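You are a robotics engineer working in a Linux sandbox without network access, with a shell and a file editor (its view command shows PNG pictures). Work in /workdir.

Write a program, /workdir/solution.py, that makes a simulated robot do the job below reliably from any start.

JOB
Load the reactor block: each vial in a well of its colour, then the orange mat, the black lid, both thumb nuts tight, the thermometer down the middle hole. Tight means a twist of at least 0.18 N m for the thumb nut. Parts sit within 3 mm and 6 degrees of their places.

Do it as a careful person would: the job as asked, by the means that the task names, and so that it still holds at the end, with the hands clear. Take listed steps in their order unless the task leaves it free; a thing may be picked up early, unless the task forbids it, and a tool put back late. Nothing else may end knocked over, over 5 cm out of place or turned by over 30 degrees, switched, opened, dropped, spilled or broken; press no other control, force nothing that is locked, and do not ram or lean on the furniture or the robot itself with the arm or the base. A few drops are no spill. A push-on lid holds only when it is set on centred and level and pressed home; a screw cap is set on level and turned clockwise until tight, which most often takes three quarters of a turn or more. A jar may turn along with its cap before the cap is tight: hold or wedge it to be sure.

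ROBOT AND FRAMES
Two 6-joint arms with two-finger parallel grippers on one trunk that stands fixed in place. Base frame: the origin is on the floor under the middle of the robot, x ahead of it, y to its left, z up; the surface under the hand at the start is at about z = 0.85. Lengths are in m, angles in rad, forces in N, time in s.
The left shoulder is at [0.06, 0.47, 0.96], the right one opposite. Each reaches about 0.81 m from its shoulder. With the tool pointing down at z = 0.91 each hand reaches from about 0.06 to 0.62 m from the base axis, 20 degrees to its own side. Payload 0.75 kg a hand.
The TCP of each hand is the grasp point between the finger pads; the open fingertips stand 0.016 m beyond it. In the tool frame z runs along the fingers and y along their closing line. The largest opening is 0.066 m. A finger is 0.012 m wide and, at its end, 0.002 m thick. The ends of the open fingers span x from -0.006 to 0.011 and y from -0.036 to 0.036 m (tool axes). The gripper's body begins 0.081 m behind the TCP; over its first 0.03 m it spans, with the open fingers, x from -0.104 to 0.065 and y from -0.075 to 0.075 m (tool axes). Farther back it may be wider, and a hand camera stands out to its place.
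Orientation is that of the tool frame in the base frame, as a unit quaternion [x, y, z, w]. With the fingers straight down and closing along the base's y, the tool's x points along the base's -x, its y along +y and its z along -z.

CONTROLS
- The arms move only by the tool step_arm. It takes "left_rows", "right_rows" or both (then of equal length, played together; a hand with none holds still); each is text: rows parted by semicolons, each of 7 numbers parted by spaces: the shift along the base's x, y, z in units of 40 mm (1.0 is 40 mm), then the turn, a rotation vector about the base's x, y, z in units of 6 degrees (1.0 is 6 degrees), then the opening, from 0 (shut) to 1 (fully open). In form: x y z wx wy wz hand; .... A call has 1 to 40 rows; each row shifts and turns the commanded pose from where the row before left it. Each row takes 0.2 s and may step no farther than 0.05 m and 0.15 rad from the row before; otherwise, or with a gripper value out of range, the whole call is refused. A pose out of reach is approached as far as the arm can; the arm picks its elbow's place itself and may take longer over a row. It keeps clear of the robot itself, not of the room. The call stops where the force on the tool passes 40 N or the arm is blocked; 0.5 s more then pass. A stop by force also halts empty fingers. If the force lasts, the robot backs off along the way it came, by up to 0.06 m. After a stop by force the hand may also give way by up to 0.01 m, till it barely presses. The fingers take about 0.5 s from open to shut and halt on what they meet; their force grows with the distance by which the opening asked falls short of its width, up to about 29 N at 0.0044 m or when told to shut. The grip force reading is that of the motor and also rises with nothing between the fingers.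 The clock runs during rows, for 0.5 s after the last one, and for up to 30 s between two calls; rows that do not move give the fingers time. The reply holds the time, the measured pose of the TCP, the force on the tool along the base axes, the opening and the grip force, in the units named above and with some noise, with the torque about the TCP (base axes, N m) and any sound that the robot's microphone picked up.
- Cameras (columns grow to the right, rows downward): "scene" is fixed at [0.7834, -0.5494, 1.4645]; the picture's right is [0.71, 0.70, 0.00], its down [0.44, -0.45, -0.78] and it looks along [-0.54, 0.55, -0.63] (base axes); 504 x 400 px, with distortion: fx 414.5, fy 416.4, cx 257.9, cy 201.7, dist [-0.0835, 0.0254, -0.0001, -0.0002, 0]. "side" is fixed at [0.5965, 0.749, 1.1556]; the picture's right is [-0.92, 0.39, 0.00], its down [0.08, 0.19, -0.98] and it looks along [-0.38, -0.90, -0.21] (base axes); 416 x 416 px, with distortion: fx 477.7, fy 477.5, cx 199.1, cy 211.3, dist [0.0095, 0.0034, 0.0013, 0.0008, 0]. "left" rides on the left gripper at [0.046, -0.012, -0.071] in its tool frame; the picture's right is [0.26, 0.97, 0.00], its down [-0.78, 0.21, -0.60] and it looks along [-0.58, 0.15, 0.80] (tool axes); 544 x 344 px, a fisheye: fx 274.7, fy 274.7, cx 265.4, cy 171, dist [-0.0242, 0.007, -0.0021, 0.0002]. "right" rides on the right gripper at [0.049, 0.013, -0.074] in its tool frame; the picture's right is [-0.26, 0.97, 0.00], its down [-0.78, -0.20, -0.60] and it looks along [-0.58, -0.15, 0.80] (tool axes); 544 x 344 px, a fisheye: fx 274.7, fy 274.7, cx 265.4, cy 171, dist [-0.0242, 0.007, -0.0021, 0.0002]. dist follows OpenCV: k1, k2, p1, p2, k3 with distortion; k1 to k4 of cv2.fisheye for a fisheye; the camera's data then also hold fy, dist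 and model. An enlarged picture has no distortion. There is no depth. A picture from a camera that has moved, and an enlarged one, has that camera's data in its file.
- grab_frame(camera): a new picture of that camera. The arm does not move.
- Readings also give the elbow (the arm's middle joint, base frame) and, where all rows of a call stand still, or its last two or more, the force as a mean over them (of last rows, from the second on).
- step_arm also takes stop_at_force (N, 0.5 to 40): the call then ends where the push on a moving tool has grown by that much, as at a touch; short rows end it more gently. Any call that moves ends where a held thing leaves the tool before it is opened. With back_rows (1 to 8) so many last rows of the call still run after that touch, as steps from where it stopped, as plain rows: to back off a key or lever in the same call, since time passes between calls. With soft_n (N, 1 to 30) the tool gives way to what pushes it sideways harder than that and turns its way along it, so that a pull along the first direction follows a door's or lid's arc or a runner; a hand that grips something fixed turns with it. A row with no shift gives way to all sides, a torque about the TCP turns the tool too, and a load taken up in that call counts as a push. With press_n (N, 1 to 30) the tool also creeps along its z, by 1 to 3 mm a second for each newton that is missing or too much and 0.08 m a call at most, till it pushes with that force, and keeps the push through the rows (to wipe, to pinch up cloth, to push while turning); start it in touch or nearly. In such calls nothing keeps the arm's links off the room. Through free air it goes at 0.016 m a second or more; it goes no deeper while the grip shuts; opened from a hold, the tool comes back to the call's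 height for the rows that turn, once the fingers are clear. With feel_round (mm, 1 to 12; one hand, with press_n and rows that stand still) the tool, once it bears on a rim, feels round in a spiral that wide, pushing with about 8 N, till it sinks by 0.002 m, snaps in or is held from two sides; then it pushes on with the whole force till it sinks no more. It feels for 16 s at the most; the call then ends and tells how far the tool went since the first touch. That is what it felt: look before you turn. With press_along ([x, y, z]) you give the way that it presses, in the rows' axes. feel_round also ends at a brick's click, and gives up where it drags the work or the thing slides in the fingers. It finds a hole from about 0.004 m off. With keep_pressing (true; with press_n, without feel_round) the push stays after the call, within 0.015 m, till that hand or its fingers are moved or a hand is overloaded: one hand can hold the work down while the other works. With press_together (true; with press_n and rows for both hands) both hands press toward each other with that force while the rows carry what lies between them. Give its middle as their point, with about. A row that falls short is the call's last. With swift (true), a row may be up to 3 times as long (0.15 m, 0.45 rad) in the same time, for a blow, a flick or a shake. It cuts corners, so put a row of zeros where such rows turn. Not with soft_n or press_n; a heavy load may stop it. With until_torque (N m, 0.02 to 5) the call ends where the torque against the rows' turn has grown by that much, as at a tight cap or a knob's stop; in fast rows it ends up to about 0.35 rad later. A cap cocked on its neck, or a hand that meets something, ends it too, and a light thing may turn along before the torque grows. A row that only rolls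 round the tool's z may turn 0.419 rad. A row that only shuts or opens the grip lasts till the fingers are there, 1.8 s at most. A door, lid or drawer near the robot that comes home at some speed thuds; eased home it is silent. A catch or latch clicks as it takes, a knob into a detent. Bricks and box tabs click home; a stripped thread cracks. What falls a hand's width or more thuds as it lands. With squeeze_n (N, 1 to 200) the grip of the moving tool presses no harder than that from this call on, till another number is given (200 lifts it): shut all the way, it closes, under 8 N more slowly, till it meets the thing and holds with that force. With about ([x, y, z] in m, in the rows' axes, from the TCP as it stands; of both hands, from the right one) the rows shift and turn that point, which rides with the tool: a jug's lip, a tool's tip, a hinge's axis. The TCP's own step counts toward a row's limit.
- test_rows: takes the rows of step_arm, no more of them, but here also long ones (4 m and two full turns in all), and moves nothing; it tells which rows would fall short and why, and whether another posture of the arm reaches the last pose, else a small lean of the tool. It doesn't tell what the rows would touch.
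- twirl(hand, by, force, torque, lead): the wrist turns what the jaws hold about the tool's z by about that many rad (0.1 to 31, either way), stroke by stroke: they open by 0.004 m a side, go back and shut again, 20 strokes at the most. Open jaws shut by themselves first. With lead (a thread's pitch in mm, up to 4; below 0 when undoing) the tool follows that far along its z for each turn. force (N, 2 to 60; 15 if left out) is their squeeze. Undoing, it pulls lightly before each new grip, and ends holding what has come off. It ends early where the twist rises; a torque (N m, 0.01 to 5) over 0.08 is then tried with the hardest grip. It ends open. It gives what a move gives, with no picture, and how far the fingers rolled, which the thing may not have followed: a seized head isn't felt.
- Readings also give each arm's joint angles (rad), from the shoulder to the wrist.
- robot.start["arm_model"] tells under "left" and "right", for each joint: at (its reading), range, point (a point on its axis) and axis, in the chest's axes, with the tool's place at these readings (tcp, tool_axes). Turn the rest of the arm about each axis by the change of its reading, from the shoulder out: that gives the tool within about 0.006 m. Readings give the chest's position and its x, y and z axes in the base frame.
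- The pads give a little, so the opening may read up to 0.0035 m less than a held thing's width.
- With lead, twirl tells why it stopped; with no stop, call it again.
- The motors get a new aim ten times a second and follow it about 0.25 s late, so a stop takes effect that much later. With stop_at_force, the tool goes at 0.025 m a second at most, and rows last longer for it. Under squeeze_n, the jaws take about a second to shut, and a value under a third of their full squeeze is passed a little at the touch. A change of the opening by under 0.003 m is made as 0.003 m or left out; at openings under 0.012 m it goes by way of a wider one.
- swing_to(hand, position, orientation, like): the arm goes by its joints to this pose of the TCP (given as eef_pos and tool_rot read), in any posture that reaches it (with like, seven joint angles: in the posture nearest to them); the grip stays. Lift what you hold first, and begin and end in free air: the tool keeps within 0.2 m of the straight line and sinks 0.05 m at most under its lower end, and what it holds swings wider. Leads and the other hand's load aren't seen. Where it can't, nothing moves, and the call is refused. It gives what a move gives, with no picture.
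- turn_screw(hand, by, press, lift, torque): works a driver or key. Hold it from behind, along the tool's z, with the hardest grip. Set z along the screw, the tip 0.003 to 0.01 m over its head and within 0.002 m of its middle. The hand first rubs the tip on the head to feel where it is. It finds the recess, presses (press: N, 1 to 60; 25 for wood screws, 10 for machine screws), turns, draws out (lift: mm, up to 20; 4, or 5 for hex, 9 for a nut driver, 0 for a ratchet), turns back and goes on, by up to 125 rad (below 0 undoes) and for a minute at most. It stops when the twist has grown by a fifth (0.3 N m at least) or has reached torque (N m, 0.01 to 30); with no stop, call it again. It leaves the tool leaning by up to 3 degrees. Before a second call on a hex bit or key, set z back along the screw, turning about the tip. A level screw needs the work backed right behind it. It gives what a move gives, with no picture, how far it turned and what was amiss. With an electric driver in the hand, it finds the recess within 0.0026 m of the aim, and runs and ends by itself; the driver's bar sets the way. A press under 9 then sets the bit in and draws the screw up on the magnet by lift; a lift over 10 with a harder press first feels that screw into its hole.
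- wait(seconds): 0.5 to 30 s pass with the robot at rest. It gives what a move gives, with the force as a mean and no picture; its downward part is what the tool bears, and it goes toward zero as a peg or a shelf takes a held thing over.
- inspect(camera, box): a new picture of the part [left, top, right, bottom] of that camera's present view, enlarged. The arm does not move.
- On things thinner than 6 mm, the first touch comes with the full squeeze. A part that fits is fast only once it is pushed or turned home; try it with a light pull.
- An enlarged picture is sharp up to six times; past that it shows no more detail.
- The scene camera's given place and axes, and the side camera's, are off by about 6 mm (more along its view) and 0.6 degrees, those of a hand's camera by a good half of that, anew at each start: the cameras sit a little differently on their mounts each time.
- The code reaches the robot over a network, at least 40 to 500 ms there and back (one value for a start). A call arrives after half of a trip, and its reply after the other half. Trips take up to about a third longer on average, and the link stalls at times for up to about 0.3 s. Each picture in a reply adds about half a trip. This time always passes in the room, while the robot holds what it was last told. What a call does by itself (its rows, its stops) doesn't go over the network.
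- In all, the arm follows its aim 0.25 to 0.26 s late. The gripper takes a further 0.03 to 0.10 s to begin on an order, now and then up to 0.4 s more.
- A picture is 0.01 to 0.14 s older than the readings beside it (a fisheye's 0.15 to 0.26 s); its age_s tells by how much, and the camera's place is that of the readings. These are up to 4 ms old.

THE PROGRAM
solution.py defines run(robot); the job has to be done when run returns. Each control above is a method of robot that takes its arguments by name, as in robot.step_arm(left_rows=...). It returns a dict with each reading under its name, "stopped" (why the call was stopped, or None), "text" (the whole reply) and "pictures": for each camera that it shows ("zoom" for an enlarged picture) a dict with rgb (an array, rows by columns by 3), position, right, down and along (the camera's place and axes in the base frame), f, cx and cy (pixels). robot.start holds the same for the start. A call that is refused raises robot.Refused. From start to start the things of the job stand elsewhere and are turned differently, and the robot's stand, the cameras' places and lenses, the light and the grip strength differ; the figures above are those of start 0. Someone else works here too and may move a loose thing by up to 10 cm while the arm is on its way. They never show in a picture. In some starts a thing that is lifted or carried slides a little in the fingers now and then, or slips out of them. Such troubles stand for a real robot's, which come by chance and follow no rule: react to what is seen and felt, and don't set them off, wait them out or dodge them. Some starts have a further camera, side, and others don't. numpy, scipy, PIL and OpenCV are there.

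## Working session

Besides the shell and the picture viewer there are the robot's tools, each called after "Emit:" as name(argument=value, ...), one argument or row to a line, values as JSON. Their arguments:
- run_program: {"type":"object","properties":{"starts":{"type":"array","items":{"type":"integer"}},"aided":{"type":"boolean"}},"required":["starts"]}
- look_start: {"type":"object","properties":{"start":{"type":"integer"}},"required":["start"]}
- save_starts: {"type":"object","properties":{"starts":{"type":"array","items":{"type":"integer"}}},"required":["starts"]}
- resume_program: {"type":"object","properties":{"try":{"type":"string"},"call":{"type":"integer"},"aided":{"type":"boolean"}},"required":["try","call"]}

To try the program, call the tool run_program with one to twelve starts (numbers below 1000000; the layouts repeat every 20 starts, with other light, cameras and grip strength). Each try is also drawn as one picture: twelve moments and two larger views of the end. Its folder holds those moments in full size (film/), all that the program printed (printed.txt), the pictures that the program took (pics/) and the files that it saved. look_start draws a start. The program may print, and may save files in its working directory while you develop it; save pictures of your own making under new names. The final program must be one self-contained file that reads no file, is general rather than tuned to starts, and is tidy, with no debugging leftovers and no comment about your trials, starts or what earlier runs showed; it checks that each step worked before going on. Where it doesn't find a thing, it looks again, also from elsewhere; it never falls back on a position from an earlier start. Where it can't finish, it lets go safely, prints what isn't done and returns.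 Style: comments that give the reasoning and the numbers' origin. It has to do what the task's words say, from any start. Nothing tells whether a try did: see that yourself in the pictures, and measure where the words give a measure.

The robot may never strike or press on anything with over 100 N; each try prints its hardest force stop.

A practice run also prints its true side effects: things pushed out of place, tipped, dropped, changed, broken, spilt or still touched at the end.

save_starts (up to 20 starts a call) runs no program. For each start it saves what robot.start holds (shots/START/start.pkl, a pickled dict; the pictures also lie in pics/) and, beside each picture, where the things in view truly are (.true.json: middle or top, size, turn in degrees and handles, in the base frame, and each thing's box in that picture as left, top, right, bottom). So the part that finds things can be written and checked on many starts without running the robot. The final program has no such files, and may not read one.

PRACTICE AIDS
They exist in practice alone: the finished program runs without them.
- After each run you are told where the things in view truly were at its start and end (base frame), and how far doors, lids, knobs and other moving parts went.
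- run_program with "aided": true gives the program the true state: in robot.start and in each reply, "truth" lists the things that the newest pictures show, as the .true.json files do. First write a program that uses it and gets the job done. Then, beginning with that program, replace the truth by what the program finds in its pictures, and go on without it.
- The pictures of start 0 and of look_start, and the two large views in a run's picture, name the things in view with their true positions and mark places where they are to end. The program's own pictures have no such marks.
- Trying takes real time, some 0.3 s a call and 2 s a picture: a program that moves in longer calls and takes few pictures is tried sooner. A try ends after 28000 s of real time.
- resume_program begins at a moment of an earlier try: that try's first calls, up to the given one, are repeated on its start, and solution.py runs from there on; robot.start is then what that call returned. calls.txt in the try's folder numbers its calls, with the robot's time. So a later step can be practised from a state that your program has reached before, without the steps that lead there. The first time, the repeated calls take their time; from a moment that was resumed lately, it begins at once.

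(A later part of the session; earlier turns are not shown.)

View /workdir/v/a.png

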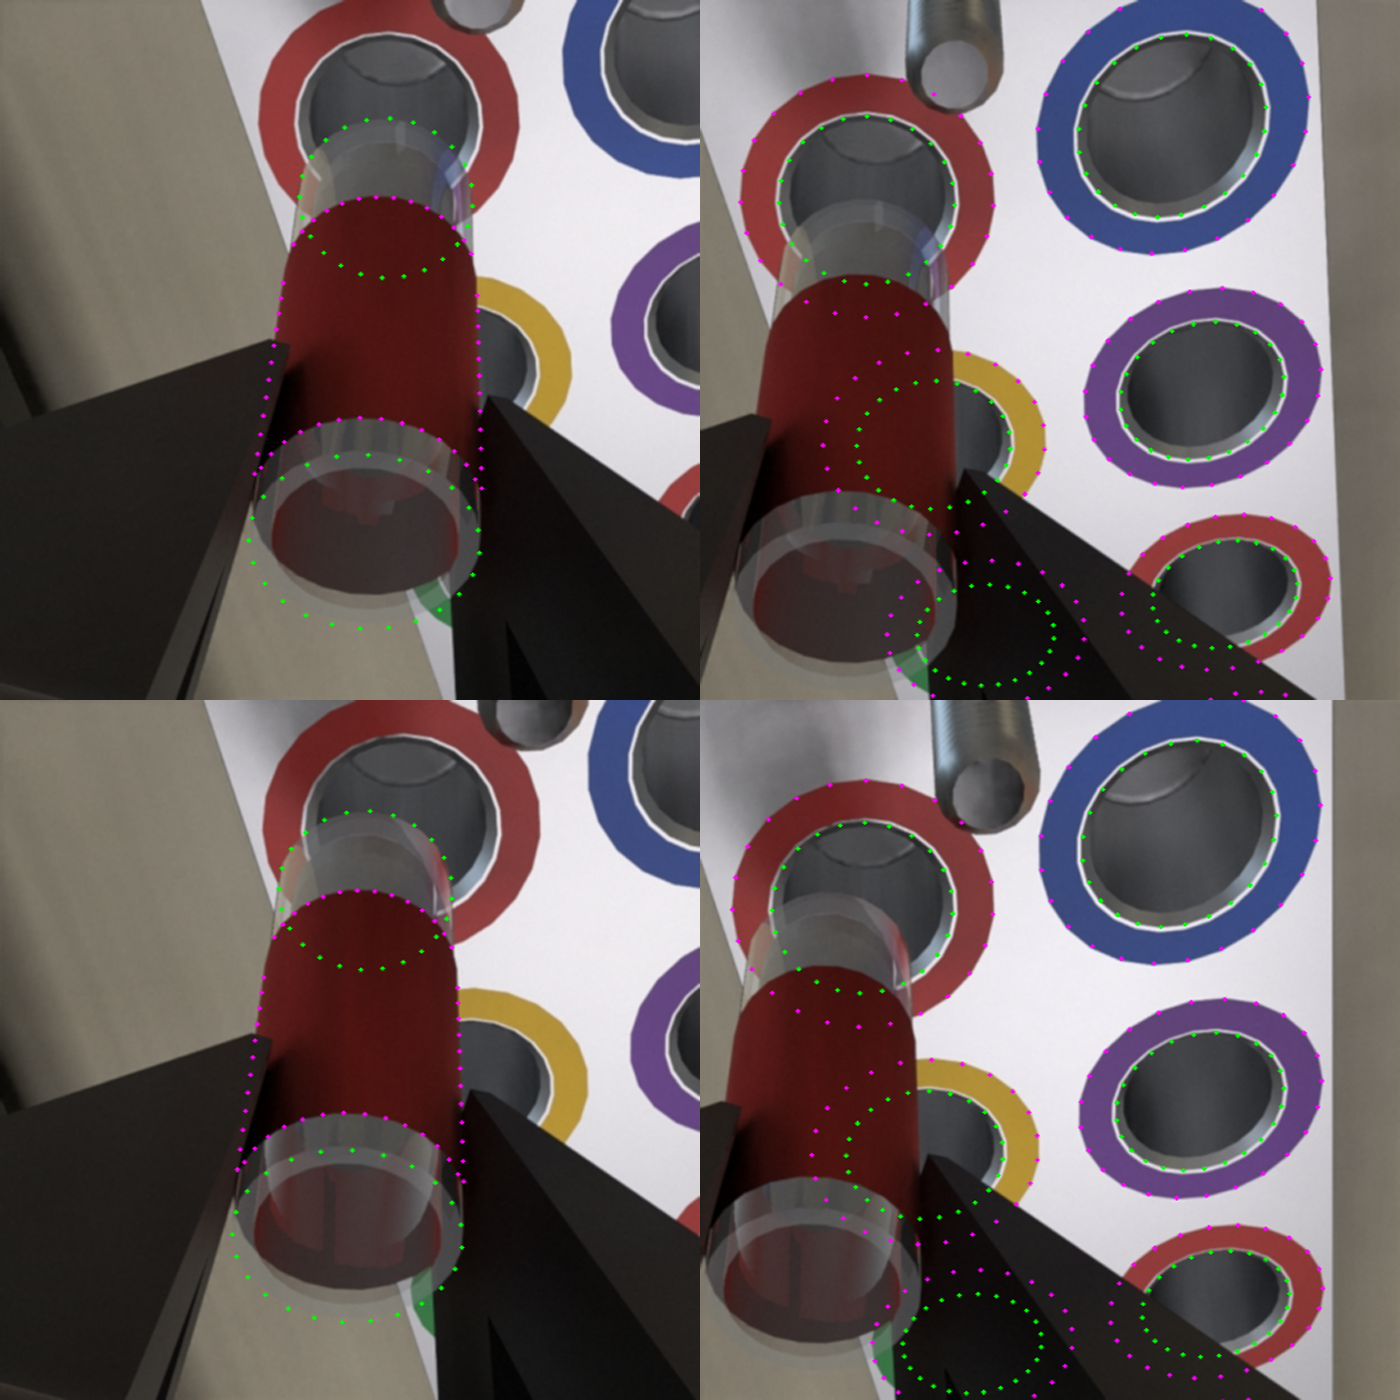

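```bash
cd /workdir; ls; ls src dev; wc -l src/*
```

```text
dev
pics
runs
shots
solution.py
src
start0
v
dev:
a1.py
a2.py
a3.py
a4.py
a5.py
a6.py
a7.py
a8.py
a9.py
b1.py
b2.py
b3.py
b4.py
b5.py
b6.py
b7.py
b8.py
base.py
build.sh
c1.py
c2.py
c3.py
c4.py
c5.py
c6.py
c7.py
c8.py
c9.py
cal1.pkl
cal9.pkl
d1.py
d2.py
d3.py
d4.py
d5.py
d6.py
e1.py
e2.py
e3.py
e4.py
e5.py
e6.py
e7.py
e8.py
e9.py
fake.py
lib.py
mont.py
montage.py
plot.py
tail.py
truth.py
vis0.py

src:
p1_arm.py
p2_vision.py
p3_calibrate.py
p4_things.py
p6_plan.py
p7_handle.py
p8_job.py
  382 src/p1_arm.py
  223 src/p2_vision.py
  158 src/p3_calibrate.py
  176 src/p4_things.py
   87 src/p6_plan.py
  113 src/p7_handle.py
   74 src/p8_job.py
 1213 total
```

```bash
cd /workdir; cat src/p1_arm.py
```

```text
"""Loads the reactor block: vials, mat, lid, thumb nuts, thermometer."""
import copy
import itertools

import cv2
import numpy as np
from scipy import ndimage
from scipy.optimize import least_squares

MM = 0.001
DEG = np.pi / 180
X, Y, Z = np.eye(3)


class Trouble(Exception):
    """A step did not work out; the message says what was seen or felt."""


# ---------------------------------------------------------------- poses (4 x 4 matrices)

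def pose(at=(0, 0, 0), turn=(0, 0, 0)):
    T = np.eye(4)
    T[:3, :3] = cv2.Rodrigues(np.array(turn, float))[0]
    T[:3, 3] = at
    return T


def turns(axis, angles):
    """A pose for each angle, turned that far about the unit axis."""
    K, angles = np.zeros((4, 4)), np.asarray(angles, float)[..., None, None]
    K[:3, :3] = np.cross(np.eye(3), axis)
    return np.eye(4) + np.sin(angles) * K + (1 - np.cos(angles)) * (K @ K)


def inverse(T):
    return np.linalg.inv(T)


def carry(T, points):
    return np.asarray(points) @ T[:3, :3].T + T[:3, 3]


def shifted(T, by):
    return pose(by) @ T


def unit(v):
    return v / np.maximum(np.linalg.norm(v, axis=-1, keepdims=True), 1e-12)


def norm(v):
    return np.linalg.norm(v, axis=-1)


def turn_between(A, B):
    """The rotation vector, in base axes, that takes pose A's axes to B's."""
    return cv2.Rodrigues(B[:3, :3] @ A[:3, :3].T)[0].ravel()


def between(A, B, share):
    T = pose(turn=share * turn_between(A, B)) @ A
    T[:3, 3] = A[:3, 3] + share * (B[:3, 3] - A[:3, 3])
    return T


def tool_pose(at, heading, lean=0.0, roll=0.0):
    """Fingers down, the camera looking toward `heading`; `lean` swings the tips that way."""
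    return pose(at, heading * Z) @ pose(turn=roll * X) @ pose(turn=(np.pi - lean) * Y)


def from_quaternion(at, q):
    sine = norm(np.array(q[:3]))
    return pose(at, 2 * np.arctan2(sine, q[3]) * unit(np.array(q[:3])))


# ---------------------------------------------------------------- the arm

# Links as robot.start["arm_model"] gives them: upper arm with a 60 mm crank, forearm, hand.
AXES = (Z, Y, Y, Z, Y, Z)
LINKS = ((0, 0, 0), (0.0595, 0, 0.3), (0, 0, 0.2), (0, 0, 0.1), (0, 0, 0.105), (0, 0, 0.0947))
HAND_LENGTH = 0.1997
# Its joint ranges less a margin; the elbow also keeps 20 degrees off the stretched pose.
JOINT_LOW = np.array([-2.9, -1.7, 0.5, -2.6, 0.25, -2.95])
JOINT_HIGH = np.array([2.9, 1.17, 2.9, 2.6, 2.13, 2.95])
# Rough link masses (kg) and their places: they only shape the sag, whose size is calibrated.
MASSES = ((0, (0, 0, 0)), (0.8, (0.03, 0, 0.15)), (0.35, (0, 0, 0.1)), (0.4, (0, 0, 0.05)),
          (0.15, (0, 0, 0.1)), (0.6, (-0.02, 0, 0.005)))
# Half the change of command that friction swallows when a joint reverses (rad, measured).
DEAD_BAND = np.array([2.5, 11.5, 9.0, 3.5, 3.5, 3.0]) * 1e-3
# Expected size of the arm's errors: 6 joint zeros (rad), sag of joints 2 to 5 (rad per N m),
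# the stand's shift and tilt, the camera's shift and turn on its mount.
ERROR_SIZE = np.r_[[2 * DEG] * 6, 0.2 * DEG, 0.3 * DEG, 0.5 * DEG, 0.5 * DEG,
                   [2 * MM] * 3, [0.4 * DEG] * 2, [6 * MM] * 3, [0.4 * DEG] * 3]
FULL_OPENING = 66 * MM
TIP = 16 * MM  # the fingertips, beyond the TCP
PAD = np.array([3 * MM, 0, TIP - 2 * MM])  # the fingers slope inward, so they pinch here, with their tips
BENCH = 0.85
SAFE_HEIGHT = 0.96  # 2 cm over the tallest part, the thermometer in its tube


def finger_points(opening):
    """Points over each finger, in tool axes. They were measured in side views: the rows give
    a height over the tip, x of the back and front, y of the inner and outer face."""
    cuts = MM * np.array([[0, -1.7, 8.3, 0, 1.6], [45, -18, 17, 4.5, 22.4], [62, -27, 28, 6.2, 28], [72, -25, 25, 7.2, 28]])
    up = np.arange(0, 73, 4) * MM
    back, front, inner, outer = (np.interp(up, cuts[:, 0], column) for column in cuts[:, 1:].T)
    finger = np.concatenate([np.c_[x, opening / 2 + y, TIP - up] for x in np.linspace(back, front, 4) for y in (inner, outer)])
    return np.array([finger, finger * [1, -1, 1]])


def hand_points(opening):
    """The fingers and the underside of the gripper's body: the rail with the camera, and the nose."""
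    rail, nose = np.mgrid[-31:66:8, -78:79:13, -72:-71], np.mgrid[-104:-31:12, -52:53:13, -81:-80]
    return np.vstack([*finger_points(opening), MM * rail.reshape(3, -1).T, MM * nose.reshape(3, -1).T])


class Arm:
    """One arm. Poses are true ones: the readings corrected by the calibrated errors."""

    def __init__(self, robot, side):
        start = robot.start
        self.robot, self.side = robot, side
        self.shoulder = np.add(start["arm_model"][side]["point"][1], start["chest position"])
        self.errors = np.zeros(len(ERROR_SIZE))
        self.reply, self.first_shot = start, start["pictures"][side]
        self.mount = inverse(self.read_pose()) @ camera_pose(self.first_shot)
        self.q = self.solve(self.read_pose())
        self.aim = self.solve(tool_pose(start[side + "_eef_pos"], 0))
        self.slack = np.zeros(6)  # how far into its dead band each joint's command lies
        self.opening = FULL_OPENING
        self.load, self.held = None, None  # what it holds, and that thing's pose in the tool's axes

    def read(self, name):
        return np.array(self.reply[f"{self.side}_{name}"])

    def read_pose(self):
        return from_quaternion(self.read("eef_pos"), self.read("tool_rot"))

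    def chain(self, q):
        """The frame of each joint, then the tool's."""
        frames, T = [], pose(self.shoulder)
        for axis, angle, link in zip(AXES, q, LINKS):
            T = T @ pose(turn=axis * angle)
            frames.append(T)
            T = T @ pose(link)
        return frames + [T]

    def solve(self, T):
        """Joint angles, elbow up, for poses of the ideal arm; NaN where it is too far."""
        d = T[..., :3, 3] - HAND_LENGTH * T[..., :3, 2] - self.shoulder
        upper, fore, span = np.hypot(0.0595, 0.3), 0.3, norm(d)
        span = np.where((span < upper + fore) & (span > 0.05), span, np.nan)
        line = np.arctan2(norm(d[..., :2]), d[..., 2])
        q1 = np.arctan2(d[..., 1], d[..., 0])
        q2 = line - np.arccos((upper**2 + span**2 - fore**2) / (2 * upper * span)) - np.arctan2(0.0595, 0.3)
        pitch = line + np.arccos((fore**2 + span**2 - upper**2) / (2 * fore * span))
        W = turns(Y, -pitch) @ turns(Z, -q1) @ T
        return np.stack([q1, q2, pitch - q2, np.arctan2(W[..., 1, 2], W[..., 0, 2]),
                         np.arccos(np.clip(W[..., 2, 2], -1, 1)), np.arctan2(W[..., 2, 1], -W[..., 2, 0])], -1)

    def sag(self, q, errors):
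        """True minus read joint angles: wrong zeros, and flex under the links' weight."""
        frames = np.array(self.chain(q)[:6])
        mass = np.array([m for m, _ in MASSES])
        moment = mass[:, None] * [carry(F, c) for F, (_, c) in zip(frames, MASSES)]
        lever = np.cumsum(moment[::-1], 0)[::-1] - np.cumsum(mass[::-1])[::-1, None] * frames[:, :3, 3]
        axes = np.einsum("kij,kj->ki", frames[:, :3, :3], AXES)
        torque = 9.81 * (lever[:, 0] * axes[:, 1] - lever[:, 1] * axes[:, 0])
        return errors[:6] + np.r_[0, errors[6:10], 0] * torque

    def stand(self, errors):
        return pose(self.shoulder + errors[10:13], [*errors[13:15], 0]) @ pose(-self.shoulder)

    def tool_at(self, q, errors=None):
        errors = self.errors if errors is None else errors
        return self.stand(errors) @ self.chain(q + self.sag(q, errors))[-1]

    def camera_in_tool(self, errors=None):
        errors = self.errors if errors is None else errors
        return shifted(self.mount, errors[15:18]) @ pose(turn=errors[18:21])

    @property
    def tool(self):
        return self.tool_at(self.q)

    def joints_for(self, T):
        """The joint readings at which the tool truly has pose T."""
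        true = self.solve(inverse(self.stand(self.errors)) @ T)
        if np.isnan(true).any():
            return true
        return true - self.sag(true - self.errors[:6], self.errors)

    def room(self, T):
        """How far (rad) the joints stay within their ranges at these poses; below 0 if they don't."""
        q = self.solve(inverse(self.stand(self.errors)) @ T) - self.errors[:6]
        margins = np.minimum(q - JOINT_LOW, JOINT_HIGH - q) * [1, 1, 0.6, 1, 1, 1]  # a straight elbow wobbles
        return np.nan_to_num(margins.min(-1), nan=-1)

    def bearing(self, point):
        return np.arctan2(point[1] - self.shoulder[1], point[0] - self.shoulder[0])

    # ---- moving

    def send(self, aims, **options):
        """Commands a list of joint angles, one to a row, and reads where the arm has got to."""
        poses = [self.chain(q)[-1] for q in [self.aim, *aims]]
        rows = []
        for A, B in zip(poses, poses[1:]):
            step, turn = B[:3, 3] - A[:3, 3], turn_between(A, B)
            parts = int(max(norm(step) / 0.049, norm(turn) / 0.147)) + 1  # the limits of a row
            row = [*step / parts / 0.04, *turn / parts / (6 * DEG), self.opening / FULL_OPENING]
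            rows += [" ".join(f"{v:.5f}" for v in row)] * parts
        for first in range(0, len(rows), 40):
            self.reply = self.robot.step_arm(**{self.side + "_rows": ";".join(rows[first:first + 40])}, **options)
            if self.reply["stopped"]:
                self.take_up()
                if "stop_at_force" in options or "until_torque" in options:
                    return
                raise Trouble(f"the {self.side} arm stopped: {self.reply['stopped']}")
        q = self.solve(self.read_pose())
        self.slack = np.clip(self.slack + aims[-1] - self.aim - (q - self.q), -DEAD_BAND, DEAD_BAND)
        self.aim, self.q = aims[-1], q

    def take_up(self):
        """After a move that the robot ended by itself, the command is taken to lie where it stands."""
        q = self.solve(self.read_pose())
        self.aim, self.q, self.slack = self.aim - self.slack + q - self.q, q, np.zeros(6)

    def follow(self, path, **options):
        """Moves through joint angles. Each joint's command leads by its dead band, and ends
        in the middle of that band, where the joint does not creep."""
        bias = self.aim - self.q - self.slack
        aims, lead, last = [], np.zeros(6), self.q
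        for q in path:
            moves = abs(q - last) > 0.6e-3
            lead = np.where(moves, np.sign(q - last) * DEAD_BAND, lead)
            last = np.where(moves, q, last)
            aims.append(last + bias + lead)
        self.send(aims + [aims[-1]] * 2 + [last + bias], **options)
        self.slack = np.zeros(6)

    def rest(self):
        """Waits till the joints stand still; near full stretch they go on for seconds."""
        for _ in range(8):
            before = self.q
            self.send([self.aim])
            self.slack = np.zeros(6)
            if abs(self.q - before).max() < 1.5e-3:
                break

    def straight(self, T, step):
        """The joint angles along the tool's straight way to T, `step` apart."""
        A = self.tool
        rows = int(max(norm(T[:3, 3] - A[:3, 3]) / step, norm(turn_between(A, T)) / 0.12)) + 1
        path = [self.joints_for(between(A, T, k / rows)) for k in range(1, rows + 1)]
        if np.isnan(path).any():
            raise Trouble("a place is out of reach")
        return path

    def line(self, T, step=25 * MM):
        self.follow(self.straight(T, step))

    def lowest(self, T):
        """The height of the lowest point of the fingers and their load at pose T."""
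        points = finger_points(self.opening).reshape(-1, 3)
        if self.load:
            points = np.vstack([points, carry(self.held, self.load.hull)])
        return carry(T, points)[:, 2].min()

    def over(self, T):
        """T raised to a safe height, with the tips swung outward if the arm is too short for that."""
        at = T[:3, 3]
        for lean in np.arange(0, 50, 4) * DEG:
            high = pose(at, lean * np.cross(unit((at - self.shoulder) * [1, 1, 0]), Z)) @ shifted(T, -at)
            high = shifted(high, max(SAFE_HEIGHT - self.lowest(high), 0) * Z)
            if self.room(high) > 0:
                return high
        raise Trouble("a place is out of reach")

    def swing(self, T):
        """Goes to T over everything on the bench: up, across by the joints (which never leaves
        their ranges), and down."""
        if self.lowest(self.tool) < SAFE_HEIGHT - 5 * MM:
            self.line(self.over(self.tool))
        high = self.over(T)
        goal = self.joints_for(high)
        rows = int(max(abs(goal - self.q) / [0.07, 0.07, 0.09, 0.12, 0.12, 0.13])) + 1
        path = np.linspace(self.q, goal, rows + 1)[1:]
        for q in path[:-1]:  # where that way sags, the shoulder lifts
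            tool = self.tool_at(q)
            q[1] -= max(SAFE_HEIGHT - self.lowest(tool), 0) / norm((tool[:3, 3] - self.shoulder)[:2])
        self.follow(path)
        if high[2, 3] > T[2, 3] + MM:
            self.line(T)

    def sunk(self, points, height):
        """The joint angles at which the shoulder alone has brought points of the tool to a height."""
        q = self.q.copy()
        for _ in range(2):
            here = carry(self.tool_at(q), points).mean(0)
            q[1] += (here[2] - height) / norm((here - self.shoulder)[:2])
        return q

    def feel_down(self, path, points, height):
        """Follows a path that is to bring points of the tool down to a height. The joints are soft
        (about 1 N a millimetre), so what is in the way just leaves them short of it. Gives by how
        much, and then stops pressing."""
        bias = self.aim - self.q
        self.follow(path)
        short = carry(self.tool, points)[:, 2].mean() - height
        if short > 2 * MM:
            self.send([self.q + bias])
            self.slack = np.zeros(6)
        return short

    def sink(self, points, height):
        """The same by the shoulder alone, which keeps the aim best: to 0.3 mm."""
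        q = self.sunk(points, height)
        return self.feel_down(np.linspace(self.q, q, int(abs(q[1] - self.q[1]) / 0.008) + 2)[1:], points, height)

    def slide_down(self, T, points):
        """Goes straight down to T, a centimetre at a time. False if something holds the tool up."""
        A = self.tool
        stages = int((A[2, 3] - T[2, 3]) / (10 * MM)) + 1
        for k in range(1, stages + 1):
            stage = shifted(T, (1 - k / stages) * (A[2, 3] - T[2, 3]) * Z)
            height = carry(stage, points)[:, 2].mean()
            short = self.feel_down(self.straight(stage, 4 * MM), points, height)
            note("  slide", k, round(short * 1e3, 1), change(stage, self.tool))  # DEV
            if short > 2.5 * MM and self.sink(points, height - 2 * MM) > 4.5 * MM:
                return False
        return True

    def take_aim(self, T, points, hover, within):
        """Goes to `hover` over pose T, to where the shoulder alone will bring points of the tool
        to their places in that pose. Each order lands about 0.6 mm off, and the big joints stick
        too much for small steps. So the wrist swings out and back, always from the same side,
        till it is on aim."""
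        goal = carry(T, points)
        height, wrist = goal[:, 2].mean(), np.eye(6)[3:]
        over = self.joints_for(T)
        over[1] -= hover / norm((goal.mean(0) - self.shoulder)[:2])
        self.line(self.tool_at(over), 12 * MM)
        for attempt in range(12):
            q = self.sunk(points, height)
            here = carry(self.tool_at(q), points)
            miss = (goal - here)[:, :2]
            note("  aim", attempt, (miss * 1e3).round(1).tolist(), round((carry(self.tool, points)[:, 2].mean() - height) * 1e3, 1), "q3", self.q[2].round(2))  # DEV
            if norm(miss).max() < within * (1 + attempt / 8):
                return
            if norm(miss).max() > 3.5 * MM or abs(self.q - over)[3:].max() > 0.04:
                self.line(self.tool_at(over))
                continue
            slope = np.array([(carry(self.tool_at(q + 1e-3 * joint), points) - here)[:, :2].ravel() for joint in wrist]).T / 1e-3
            step = np.linalg.solve(slope.T @ slope + 1e-4 * np.eye(3), slope.T @ miss.ravel())
            back = self.q + (0.7 if attempt else 1) * step @ wrist  # part of a later miss is chance
            self.follow([back + 0.008 * wrist.sum(0)] * 2 + [back])

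    def grip(self, opening, rows=2, **options):
        self.opening = opening
        self.send([self.aim] * rows, **options)

    def look(self, points=None):
        """A picture from the hand's camera: all its view, or enlarged to these points."""
        self.rest()
        if points is None:
            return Picture(self, self.robot.grab_frame(camera=self.side)["pictures"][self.side])
        whole = Picture(self, self.first_shot)
        size = np.array(whole.open.shape[::-1])
        uv = whole.project(points, self.tool @ self.camera_in_tool()).clip(0, size)
        half = np.clip(np.ptp(uv, axis=0).max() / 2 + 15, 45, size.min() / 2)
        middle = np.clip((uv.min(0) + uv.max(0)) / 2, half, size - half)
        box = [int(v) for v in (*middle - half, *middle + half)]
        return Picture(self, self.robot.inspect(camera=self.side, box=box)["pictures"]["zoom"])


def camera_pose(shot):
    T = np.eye(4)
    T[:3] = np.c_[shot["right"], shot["down"], shot["along"], shot["position"]]
    U, _, V = np.linalg.svd(T[:3, :3])
    T[:3, :3] = U @ V
    return T
```

```bash
cd /workdir; cat src/p2_vision.py src/p3_calibrate.py
```

```text
# ---------------------------------------------------------------- pictures

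# The patch of bench within the arms' reach, and the grid of its top views.
AREA_LOW, AREA_HIGH = np.array([0.17, -0.45]), np.array([0.70, 0.47])
GRID = np.stack(np.meshgrid(*[np.arange(a, b, MM) for a, b in zip(AREA_LOW, AREA_HIGH)], indexing="ij"), -1)
HUES = {"red": 0, "yellow": 45, "green": 132, "blue": 220, "purple": 272, "orange": 17}


def tint(colour):
    """A function of RGB values: how strongly they have this colour, about 0.5 for full paint."""
    def strength(rgb):
        r, g, b = np.moveaxis(rgb, -1, 0)
        chroma = (r - (g + b) / 2 + 0.866j * (g - b)) * np.exp(-1j * HUES[colour] * DEG)
        return np.maximum(chroma.real - 2 * abs(chroma.imag), 0) / (np.maximum(np.maximum(r, g), b) + 25)
    return strength


def lightness(rgb):
    return 0.5 * np.log(rgb.sum(-1) + 40)


def vividness(rgb):
    return np.ptp(rgb, axis=-1) / (rgb.max(-1) + 25)


def darkness(rgb):
    return -lightness(rgb)


class Picture:
    """A hand camera's picture, whole (fisheye) or enlarged (pinhole)."""

    def __init__(self, arm, shot):
        self.arm = arm
        self.rgb = cv2.GaussianBlur(shot["rgb"].astype(np.float32), (0, 0), 0.6)
        self.f, self.middle = shot["f"], np.array([shot["cx"], shot["cy"]])
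        self.lens = shot["dist"] if shot.get("model") == "fisheye" else None
        self.q = arm.solve(camera_pose(shot) @ inverse(arm.mount))
        self.opening = float(arm.read("gripper_width"))
        self.floor = 0.0  # what lies lower than this counts as hidden
        self.locate()

    def locate(self):
        """Works out from the arm's calibration where the camera was and what the fingers hide."""
        self.tool = self.arm.tool_at(self.q)
        self.camera = self.tool @ self.arm.camera_in_tool()
        self.eye = self.camera[:3, 3]
        self.open = np.ones(self.rgb.shape[:2], np.float32)
        self.open = self.without(*(carry(self.tool, finger) for finger in finger_points(self.opening))).open
        if self.lens is not None:  # the lens leaves the corners black
            rows, columns = np.indices(self.open.shape)
            self.open *= np.hypot(columns - self.middle[0], rows - self.middle[1]) < 1.0 * self.f

    def without(self, *bodies, below=0.0):
        """This picture, less what these convex bodies (given as points) hide, and all below a height."""
        other = copy.copy(self)
        other.open, other.floor = self.open.copy(), below
        for points in bodies:
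            outline = cv2.convexHull(np.int32(self.project(points).clip(-9999, 9999)))
            cv2.fillConvexPoly(other.open, outline, 0)
            cv2.polylines(other.open, [outline], True, 0, int(self.f / 150) + 1)
        return other

    def project(self, points, camera=None):
        P = carry(inverse(self.camera if camera is None else camera), points)
        x, y, z = P[..., 0], P[..., 1], P[..., 2]
        if self.lens is None:
            scale = 1 / np.maximum(z, 1e-3)
        else:
            r = np.sqrt(x * x + y * y) + 1e-9
            angle = np.arctan2(r, z)
            scale = angle * np.polyval([*self.lens[3::-1], 1], angle * angle) / r
        return P[..., :2] * (self.f * scale)[..., None] + self.middle

    def sample(self, uv, layer=None):
        """The picture's colours (or another layer's values) at these places; 0 outside it."""
        flat = uv.reshape(-1, uv.shape[-2], 2).astype(np.float32)
        values = cv2.remap(self.rgb if layer is None else layer, flat, None, cv2.INTER_LINEAR)
        return values.reshape(uv.shape[:-1] + values.shape[2:])

    def shows(self, points):
        return (self.sample(self.project(points), self.open) > 0.99) & (points[..., 2] > self.floor)

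    def from_above(self, height):
        """The level plane at this height on GRID, and where it is in view."""
        uv = self.project(np.dstack([GRID, np.full(GRID.shape[:2], height)]))
        return self.sample(uv), self.sample(uv, self.open) > 0.99

    def edges(self, points, along, outward, feature, reach):
        """Seeks the edge across each model point, within `reach` metres. With a feature, it is
        where that falls going outward; without, any change of colour. Gives its place, its normal,
        the size of a pixel there, and which points have an edge."""
        uv = self.project(points)
        normal = unit(self.project(points + 1e-4 * along) - uv) @ [[0, 1], [-1, 0]]
        normal *= np.sign(np.sum(normal * (self.project(points + 1e-4 * outward) - uv), 1))[:, None]
        pixel = norm(points - self.eye) / self.f
        width = max(reach / np.median(pixel), 2.0)
        steps = np.arange(-int(2 * width) - 3, int(2 * width) + 4) / 2
        across = uv[:, None] + steps[:, None] * normal[:, None]
        rgb = self.sample(across)
        if feature:
            level = feature(rgb)
            rise = level[:, :-4] - level[:, 4:]
        else:
            rise = norm(rgb[:, :-4] - rgb[:, 4:]) / (rgb[:, 2:-2].sum(-1) + 60)
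        steps, rows = steps[2:-2], np.arange(len(uv))
        peak = 1 + np.argmax((rise * np.exp(-0.5 * (steps / width) ** 2))[:, 1:-1], 1)
        before, top, after = (rise[rows, peak + k] for k in (-1, 0, 1))
        offset = steps[peak] + np.clip(0.25 * (after - before) / np.maximum(2 * top - before - after, 1e-6), -0.5, 0.5)
        found = uv + offset[:, None] * normal
        return found, normal, pixel, top > (0.03 if feature else 0.012)


# ---------------------------------------------------------------- fitting outlines to edges
# An outline is a function of the eye's place in the thing's axes. It gives a list of
# (curve, feature); a curve's rows hold a point, the direction along it and the one outward.

def circle(radius, z=0.0, centre=(0, 0), count=24):
    angle = np.arange(count) * 2 * np.pi / count
    out = np.c_[np.cos(angle), np.sin(angle), 0 * angle]
    return np.c_[radius * out + [*centre, z], np.cross(Z, out), out]


def segment(a, b, outward, count=10):
    share = (np.arange(count)[:, None] + 0.5) / count
    return np.c_[a + share * np.subtract(b, a), np.tile(np.r_[np.subtract(b, a), outward], (count, 1))]


def near_arc(eye, radius, z, outward, count=36):
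    """The part of a circle round the z axis that faces the eye; `outward` is up or down."""
    curve = circle(radius, z, count=count)
    curve = curve[np.sum(curve[:, 6:8] * unit(eye[:2] - curve[:, :2]), 1) > 0.25]
    curve[:, 6:] = outward * Z
    return curve


def flanks(eye, radius, low, high, count=12):
    """The two straight edges that the eye sees of a cylinder round the z axis."""
    half = np.arccos(min(radius / norm(eye[:2]), 1))
    out = [np.array([np.cos(a), np.sin(a), 0]) for a in np.arctan2(eye[1], eye[0]) + np.array([-half, half])]
    return np.vstack([segment(radius * o + low * Z, radius * o + high * Z, o, count) for o in out])


def fit(outline, guess, pictures, spread, reaches=(3 * MM, 1.5 * MM, 0.7 * MM), hidden=True):
    """The pose near `guess` at which the outline lies on the pictures' edges, and the share
    of its visible points that do. `spread` is how far off the guess may be in the thing's own
    axes: three shifts, three turns."""
    x, stiffness = np.zeros(6), np.diag(1 / np.square(spread))
    for reach in reaches:
        T = guess @ pose(x[:3], x[3:])
        found, in_view = [], 0
        for picture in pictures:
            for curve, feature in outline(carry(inverse(T), picture.eye)):
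                if hidden and len(curve):
                    curve = curve[picture.shows(carry(T, curve[:, :3]))]
                if len(curve):
                    uv, normal, pixel, ok = picture.edges(carry(T, curve[:, :3]), curve[:, 3:6] @ T[:3, :3].T,
                                                          curve[:, 6:] @ T[:3, :3].T, feature, reach)
                    found.append((picture, curve[ok, :3], uv[ok], normal[ok], pixel[ok]))
                    in_view += len(curve)
        if sum(len(f[1]) for f in found) < 8:
            return T, 0.0
        pixel = np.concatenate([f[4] for f in found])
        # An edge is good to a third of a pixel plus 0.1 mm, or 0.3 mm between views. Neighbours
        # err alike, so a picture's points count as twenty independent ones at most.
        noise = (0.1 * MM if len(pictures) == 1 else 0.3 * MM) + pixel / 3
        worth = min(1, 20 * len(pictures) / len(pixel)) / noise**2

        def misses(v):
            T = guess @ pose(v[:3], v[3:])
            return pixel * np.concatenate([np.sum((p.project(carry(T, P)) - uv) * n, 1) for p, P, uv, n, _ in found])

        miss = misses(x)
        slope = np.array([misses(x + 1e-5 * e) - miss for e in np.eye(6)]).T / 1e-5
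        step = np.zeros(6)
        for slack in (1, 0.5, 0.25, 0.15, 0.1):
            weight = worth / (1 + ((miss + slope @ step) / np.maximum(slack * reach, noise)) ** 2)
            step = -np.linalg.solve(slope.T * weight @ slope + stiffness, slope.T * weight @ miss + stiffness @ x)
        x = x + step
    return guess @ pose(x[:3], x[3:]), np.sum(abs(miss + slope @ step) < 2 * noise) / max(in_view, 16)


# ---------------------------------------------------------------- finding round things in top views

def ring_mean(level, inner, outer):
    """At each cell of a top view, the mean over the ring between these radii (mm)."""
    size = int(outer) + 1
    r = np.hypot(*np.mgrid[-size:size + 1, -size:size + 1])
    kernel = np.clip(outer - r + 0.5, 0, 1) * np.clip(r - inner + 0.5 + (inner == 0), 0, 1)
    return cv2.filter2D(level.astype(np.float32), -1, kernel / kernel.sum())


def peaks(score, least, apart=9, most=25):
    """The places (x, y) of the highest local maxima in a top view."""
    cells = np.argwhere((score > least) & (score == cv2.dilate(score, np.ones((2 * apart + 1,) * 2))))
    return GRID[tuple(cells[np.argsort(-score[tuple(cells.T)])[:most]].T)]


def match(pattern, spots, stretch=0.2):
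    """Lays a plane pattern over the spots, letting it stretch a little. Gives the indices of
    the pattern's points that were met, and their spots."""
    a, b = pattern[:, :2] @ [1, 1j], spots @ [1, 1j]
    i, j = np.nonzero(np.triu(abs(a - a[:, None]) > 0.7 * abs(a - a[:, None]).max()))
    k, m = np.nonzero(b != b[:, None])
    ratio = (b[m] - b[k]) / (a[j] - a[i])[:, None]
    pair, other = np.nonzero(abs(abs(ratio) - 1) < stretch)
    if not len(pair):
        return [], []
    laid = b[k[other], None] + ratio[pair, other, None] * (a - a[i[pair], None])
    gaps = abs(laid[:, :, None] - b)
    best = gaps[np.argmin(np.minimum(gaps.min(2), 5 * MM).sum(1))]
    met = np.nonzero(best.min(1) < 5 * MM)[0]
    return met, spots[best.argmin(1)[met]]


def level_pose(pattern, spots, height):
    """The level pose that takes the pattern's points nearest to the spots."""
    a, b = pattern[:, :2] @ [1, 1j], spots @ [1, 1j]
    turn = np.angle(np.vdot(a - a.mean(), b - b.mean()))
    middle = b.mean() - np.exp(1j * turn) * a.mean()
    return pose([middle.real, middle.imag, height], turn * Z)


# ---------------------------------------------------------------- calibrating the arms
# The readings are some degrees off, far too much for these fits. The block's ten rings and the
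# rack's ten holes are exact grids on level faces, so views of them show each arm's errors.


class Grid:
    """Two rows of five round marks on a level face. Its pose is their middle, x along the rows."""

    pose = None

    def __init__(self):
        self.marks = self.pitch * np.array([[i, j, 0] for j in (-0.5, 0.5) for i in range(-2, 3)])

    def outline(self, eye):
        return [(np.vstack([circle(self.radius, 0, mark[:2], 20) for mark in self.marks]), self.feature)]

    def spot(self, picture):
        """The grid's pose, the marks that show and their places, if it is anywhere in the picture."""
        rgb, seen = picture.from_above(self.height)
        level, r = self.feature(rgb), self.radius / MM
        score = ring_mean(level, self.inside / MM, r) - ring_mean(level, r + 1, r + 3)
        if self.inside:
            score = np.minimum(score, ring_mean(level, self.inside / MM, r) - ring_mean(level, 0, self.inside / MM - 1))
        else:  # the block's wells are dark too, but have coloured rims
            score *= ring_mean(vividness(rgb) > 0.25, 0, 25) < 0.1
        met, spots = match(self.marks, peaks(score * (ring_mean(seen, 0, r + 3) > 0.99), self.faintest))
        if len(met) < 7 or np.ptp(self.marks[met, 0]) < np.ptp(self.marks[:, 0]):
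            return None  # without both end columns, it could be a column off
        found = level_pose(self.marks[met], spots, self.height)
        return found, self.marks[met], picture.project(np.c_[spots, np.full(len(spots), self.height)])

    def search(self, pictures):
        """Finds the grid afresh. Gives the sightings that agree: (picture, grid, marks, places)."""
        found = [(picture, *spot) for picture in pictures if (spot := self.spot(picture))]
        if found:
            middles = np.array([T[:3, 3] for _, T, _, _ in found])
            T = found[np.argmin(norm(middles - middles[:, None]).sum(1))][1]
            self.pose = T if T[:3, 0] @ self.lengthwise > 0 else T @ turns(Z, np.pi)
        return [(picture, self, marks * np.sign(T[:3, 0] @ self.pose[:3, 0]), uv)
                for picture, T, marks, uv in found if norm(T[:3, 3] - self.pose[:3, 3]) < 0.08]

    def trace(self, pictures):
        """The same, finer, by the marks' edges near where they are expected."""
        sightings = []
        for picture in pictures:
            marks = self.marks[picture.shows(carry(self.pose, self.marks))]
            if len(marks) >= 5:
                T, support = fit(self.outline, self.pose, [picture], [4 * MM] * 3 + [2 * DEG] * 3)
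                if support > 0.6:
                    sightings.append((picture, self, marks, picture.project(carry(T, marks))))
        return sightings


def fingertip_outline(eye, opening=FULL_OPENING):
    """The last 25 mm of the open fingers as the hand's camera sees them; slopes as measured."""
    curves = []
    for side in (-1, 1):
        def corner(x, y, up):
            return np.array([x * MM, side * (opening / 2 + y * MM), TIP - up * MM])
        curves += [segment(corner(8.67, 2.53, 2), corner(12.97, 13.18, 25), [1, side, 0], 12),
                   segment(corner(7.3, 0, 0), corner(-0.7, 0, 0), [0, -side, 0], 6),
                   segment(corner(-2.38, 0.2, 2), corner(-10.73, 2.5, 25), [0, -side, 0], 12)]
    return [(np.vstack(curves), darkness)]


def find_fingertips(pictures):
    """Where the corners of the open fingertips lie in the arm's camera, whose place on its mount
    may be over a centimetre off. In the mean of several pictures the fingers stand out sharp."""
    mean = copy.copy(pictures[0])
    mean.rgb = np.mean([p.rgb for p in pictures], 0)
    curve = fingertip_outline(None)[0][0]
    shifts = np.mgrid[-12:13, -12:13, -24:25:2].reshape(3, -1).T * MM @ mean.camera[:3, :3].T
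    inside, outside = (mean.sample(mean.project(shifts[:, None] + carry(mean.tool, curve[:, :3] + d * unit(curve[:, 6:]))),
                                   darkness(mean.rgb)) for d in (-MM, MM))
    guess = shifted(mean.tool, shifts[np.argmax((inside - outside).sum(1))])
    T, support = fit(fingertip_outline, guess, [mean], [4 * MM] * 3 + [0.5 * DEG] * 3, (2 * MM, MM, MM), hidden=False)
    if support < 0.7:
        raise Trouble(f"the {mean.arm.side} camera doesn't show its fingertips")
    corners = np.array([[x * MM, side * FULL_OPENING / 2, TIP] for x in (-1.7, 8.3) for side in (-1, 1)])
    return mean, corners, mean.project(carry(T, corners))


def adjust(arms, tips, sightings):
    """Finds the arms' errors and the grids' poses that best explain the fingertips' places and
    the sightings (picture, grid, marks, places). Gives each sighting's miss in pixels."""
    grids = list({id(s[1]): s[1] for s in sightings}.values())
    size = len(ERROR_SIZE)

    def unpack(x):
        errors = {arm: x[k * size:(k + 1) * size] * ERROR_SIZE for k, arm in enumerate(arms)}
        moves = x[len(arms) * size:].reshape(-1, 3)
        return errors, {g: g.pose @ pose([0.02 * m[0], 0.02 * m[1], 0], 0.1 * m[2] * Z) for g, m in zip(grids, moves)}

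    cameras = {}

    def misses(x):
        errors, poses = unpack(x)
        out = []
        for picture, grid, marks, uv in sightings:
            key = (picture, errors[picture.arm].tobytes())
            if key not in cameras:
                cameras[key] = picture.arm.tool_at(picture.q, errors[picture.arm]) @ picture.arm.camera_in_tool(errors[picture.arm])
            out.append((picture.project(carry(poses[grid], marks), cameras[key]) - uv).ravel())
        return out + [4 * (p.project(corners, p.arm.camera_in_tool(errors[p.arm])) - uv).ravel() for p, corners, uv in tips]

    def cost(x):  # good to half a pixel; large misses count less than squared
        miss = np.concatenate(misses(x)) / 0.5
        return np.r_[miss / (1 + miss**2 / 4) ** 0.25, x]

    x = least_squares(cost, np.concatenate([arm.errors / ERROR_SIZE for arm in arms] + [np.zeros(3 * len(grids))]),
                      diff_step=None, ftol=1e-3, max_nfev=25).x
    left_over = [np.sqrt(np.mean(m**2)) for m in misses(x)[:len(sightings)]]
    errors, poses = unpack(x)
    for arm in arms:
        arm.errors = errors[arm]
    for grid in grids:
        grid.pose = poses[grid]
    return np.array(left_over)


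def calibrate(arms, grids, pictures):
    """Calibrates both arms from whole pictures taken with open fingers. True if they all agree."""
    tips = [find_fingertips([p for p in pictures if p.arm is arm]) for arm in arms]
    for method in (Grid.search, Grid.search, Grid.trace, Grid.trace):
        sightings = [found for grid in grids for found in method(grid, pictures)]
        if len({grid for _, grid, _, _ in sightings}) < len(grids):
            return False
        misses = adjust(arms, tips, sightings)
        for picture in pictures:
            picture.locate()
    good = [(p.arm, g) for (p, g, _, _), miss in zip(sightings, misses) if miss < 0.8]
    note("cal", [[good.count((a, g)) for g in grids] for a in arms], np.round(np.sort(misses)[-3:], 2), round(np.median(misses), 2))  # DEV
    return all(sum(a is arm for a, _ in good) >= 6 for arm in arms) and len(good) > 0.85 * len(sightings)


# Views for the survey, as the right arm takes them (the left one mirrors them): at the grid on
# its own side or the other one, a shift from there, heading, lean, roll (degrees) and distance.
# They turn every joint widely, and between them they cover the bench.
SURVEY = [(0, (0, 0), 10, -15, 0, 0.32), (0, (0, 0), -40, 0, -15, 0.23), (0, (0, 0), 0, 10, 20, 0.21),
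          (0, (0, 0), 60, 0, 0, 0.24), (0, (0, 0), 110, -10, -10, 0.26), (0, (0, 0), 40, 30, 0, 0.24),
          (0, (-0.1, 0.14), 20, -20, 0, 0.26), (0, (0.1, 0.14), 10, -5, 0, 0.27),
          (1, (0, 0), 15, 0, 20, 0.3), (1, (0, 0), 75, 5, 0, 0.3)]


def view_pose(arm, point, heading, lean, roll, distance):
    """A tool pose that shows the point just over the fingertips (20 degrees off the tool's axis).
    If that is out of reach, the view comes more and more from the arm's own side."""
    for give in np.linspace(0, 1, 11):
        T = tool_pose((0, 0, 0), heading + give * (arm.bearing(point) - heading),
                      lean + give * (35 * DEG - lean), roll * (1 - give))
        sight = arm.mount[:3, 3] + (distance + 0.15 * give) * np.array([-np.sin(20 * DEG), 0, np.cos(20 * DEG)])
        T[:3, 3] = point - T[:3, :3] @ sight
        T[2, 3] += max(SAFE_HEIGHT + 0.02 - arm.lowest(T), 0)
        if arm.room(T) > 0.03:
            return T
    return None
```

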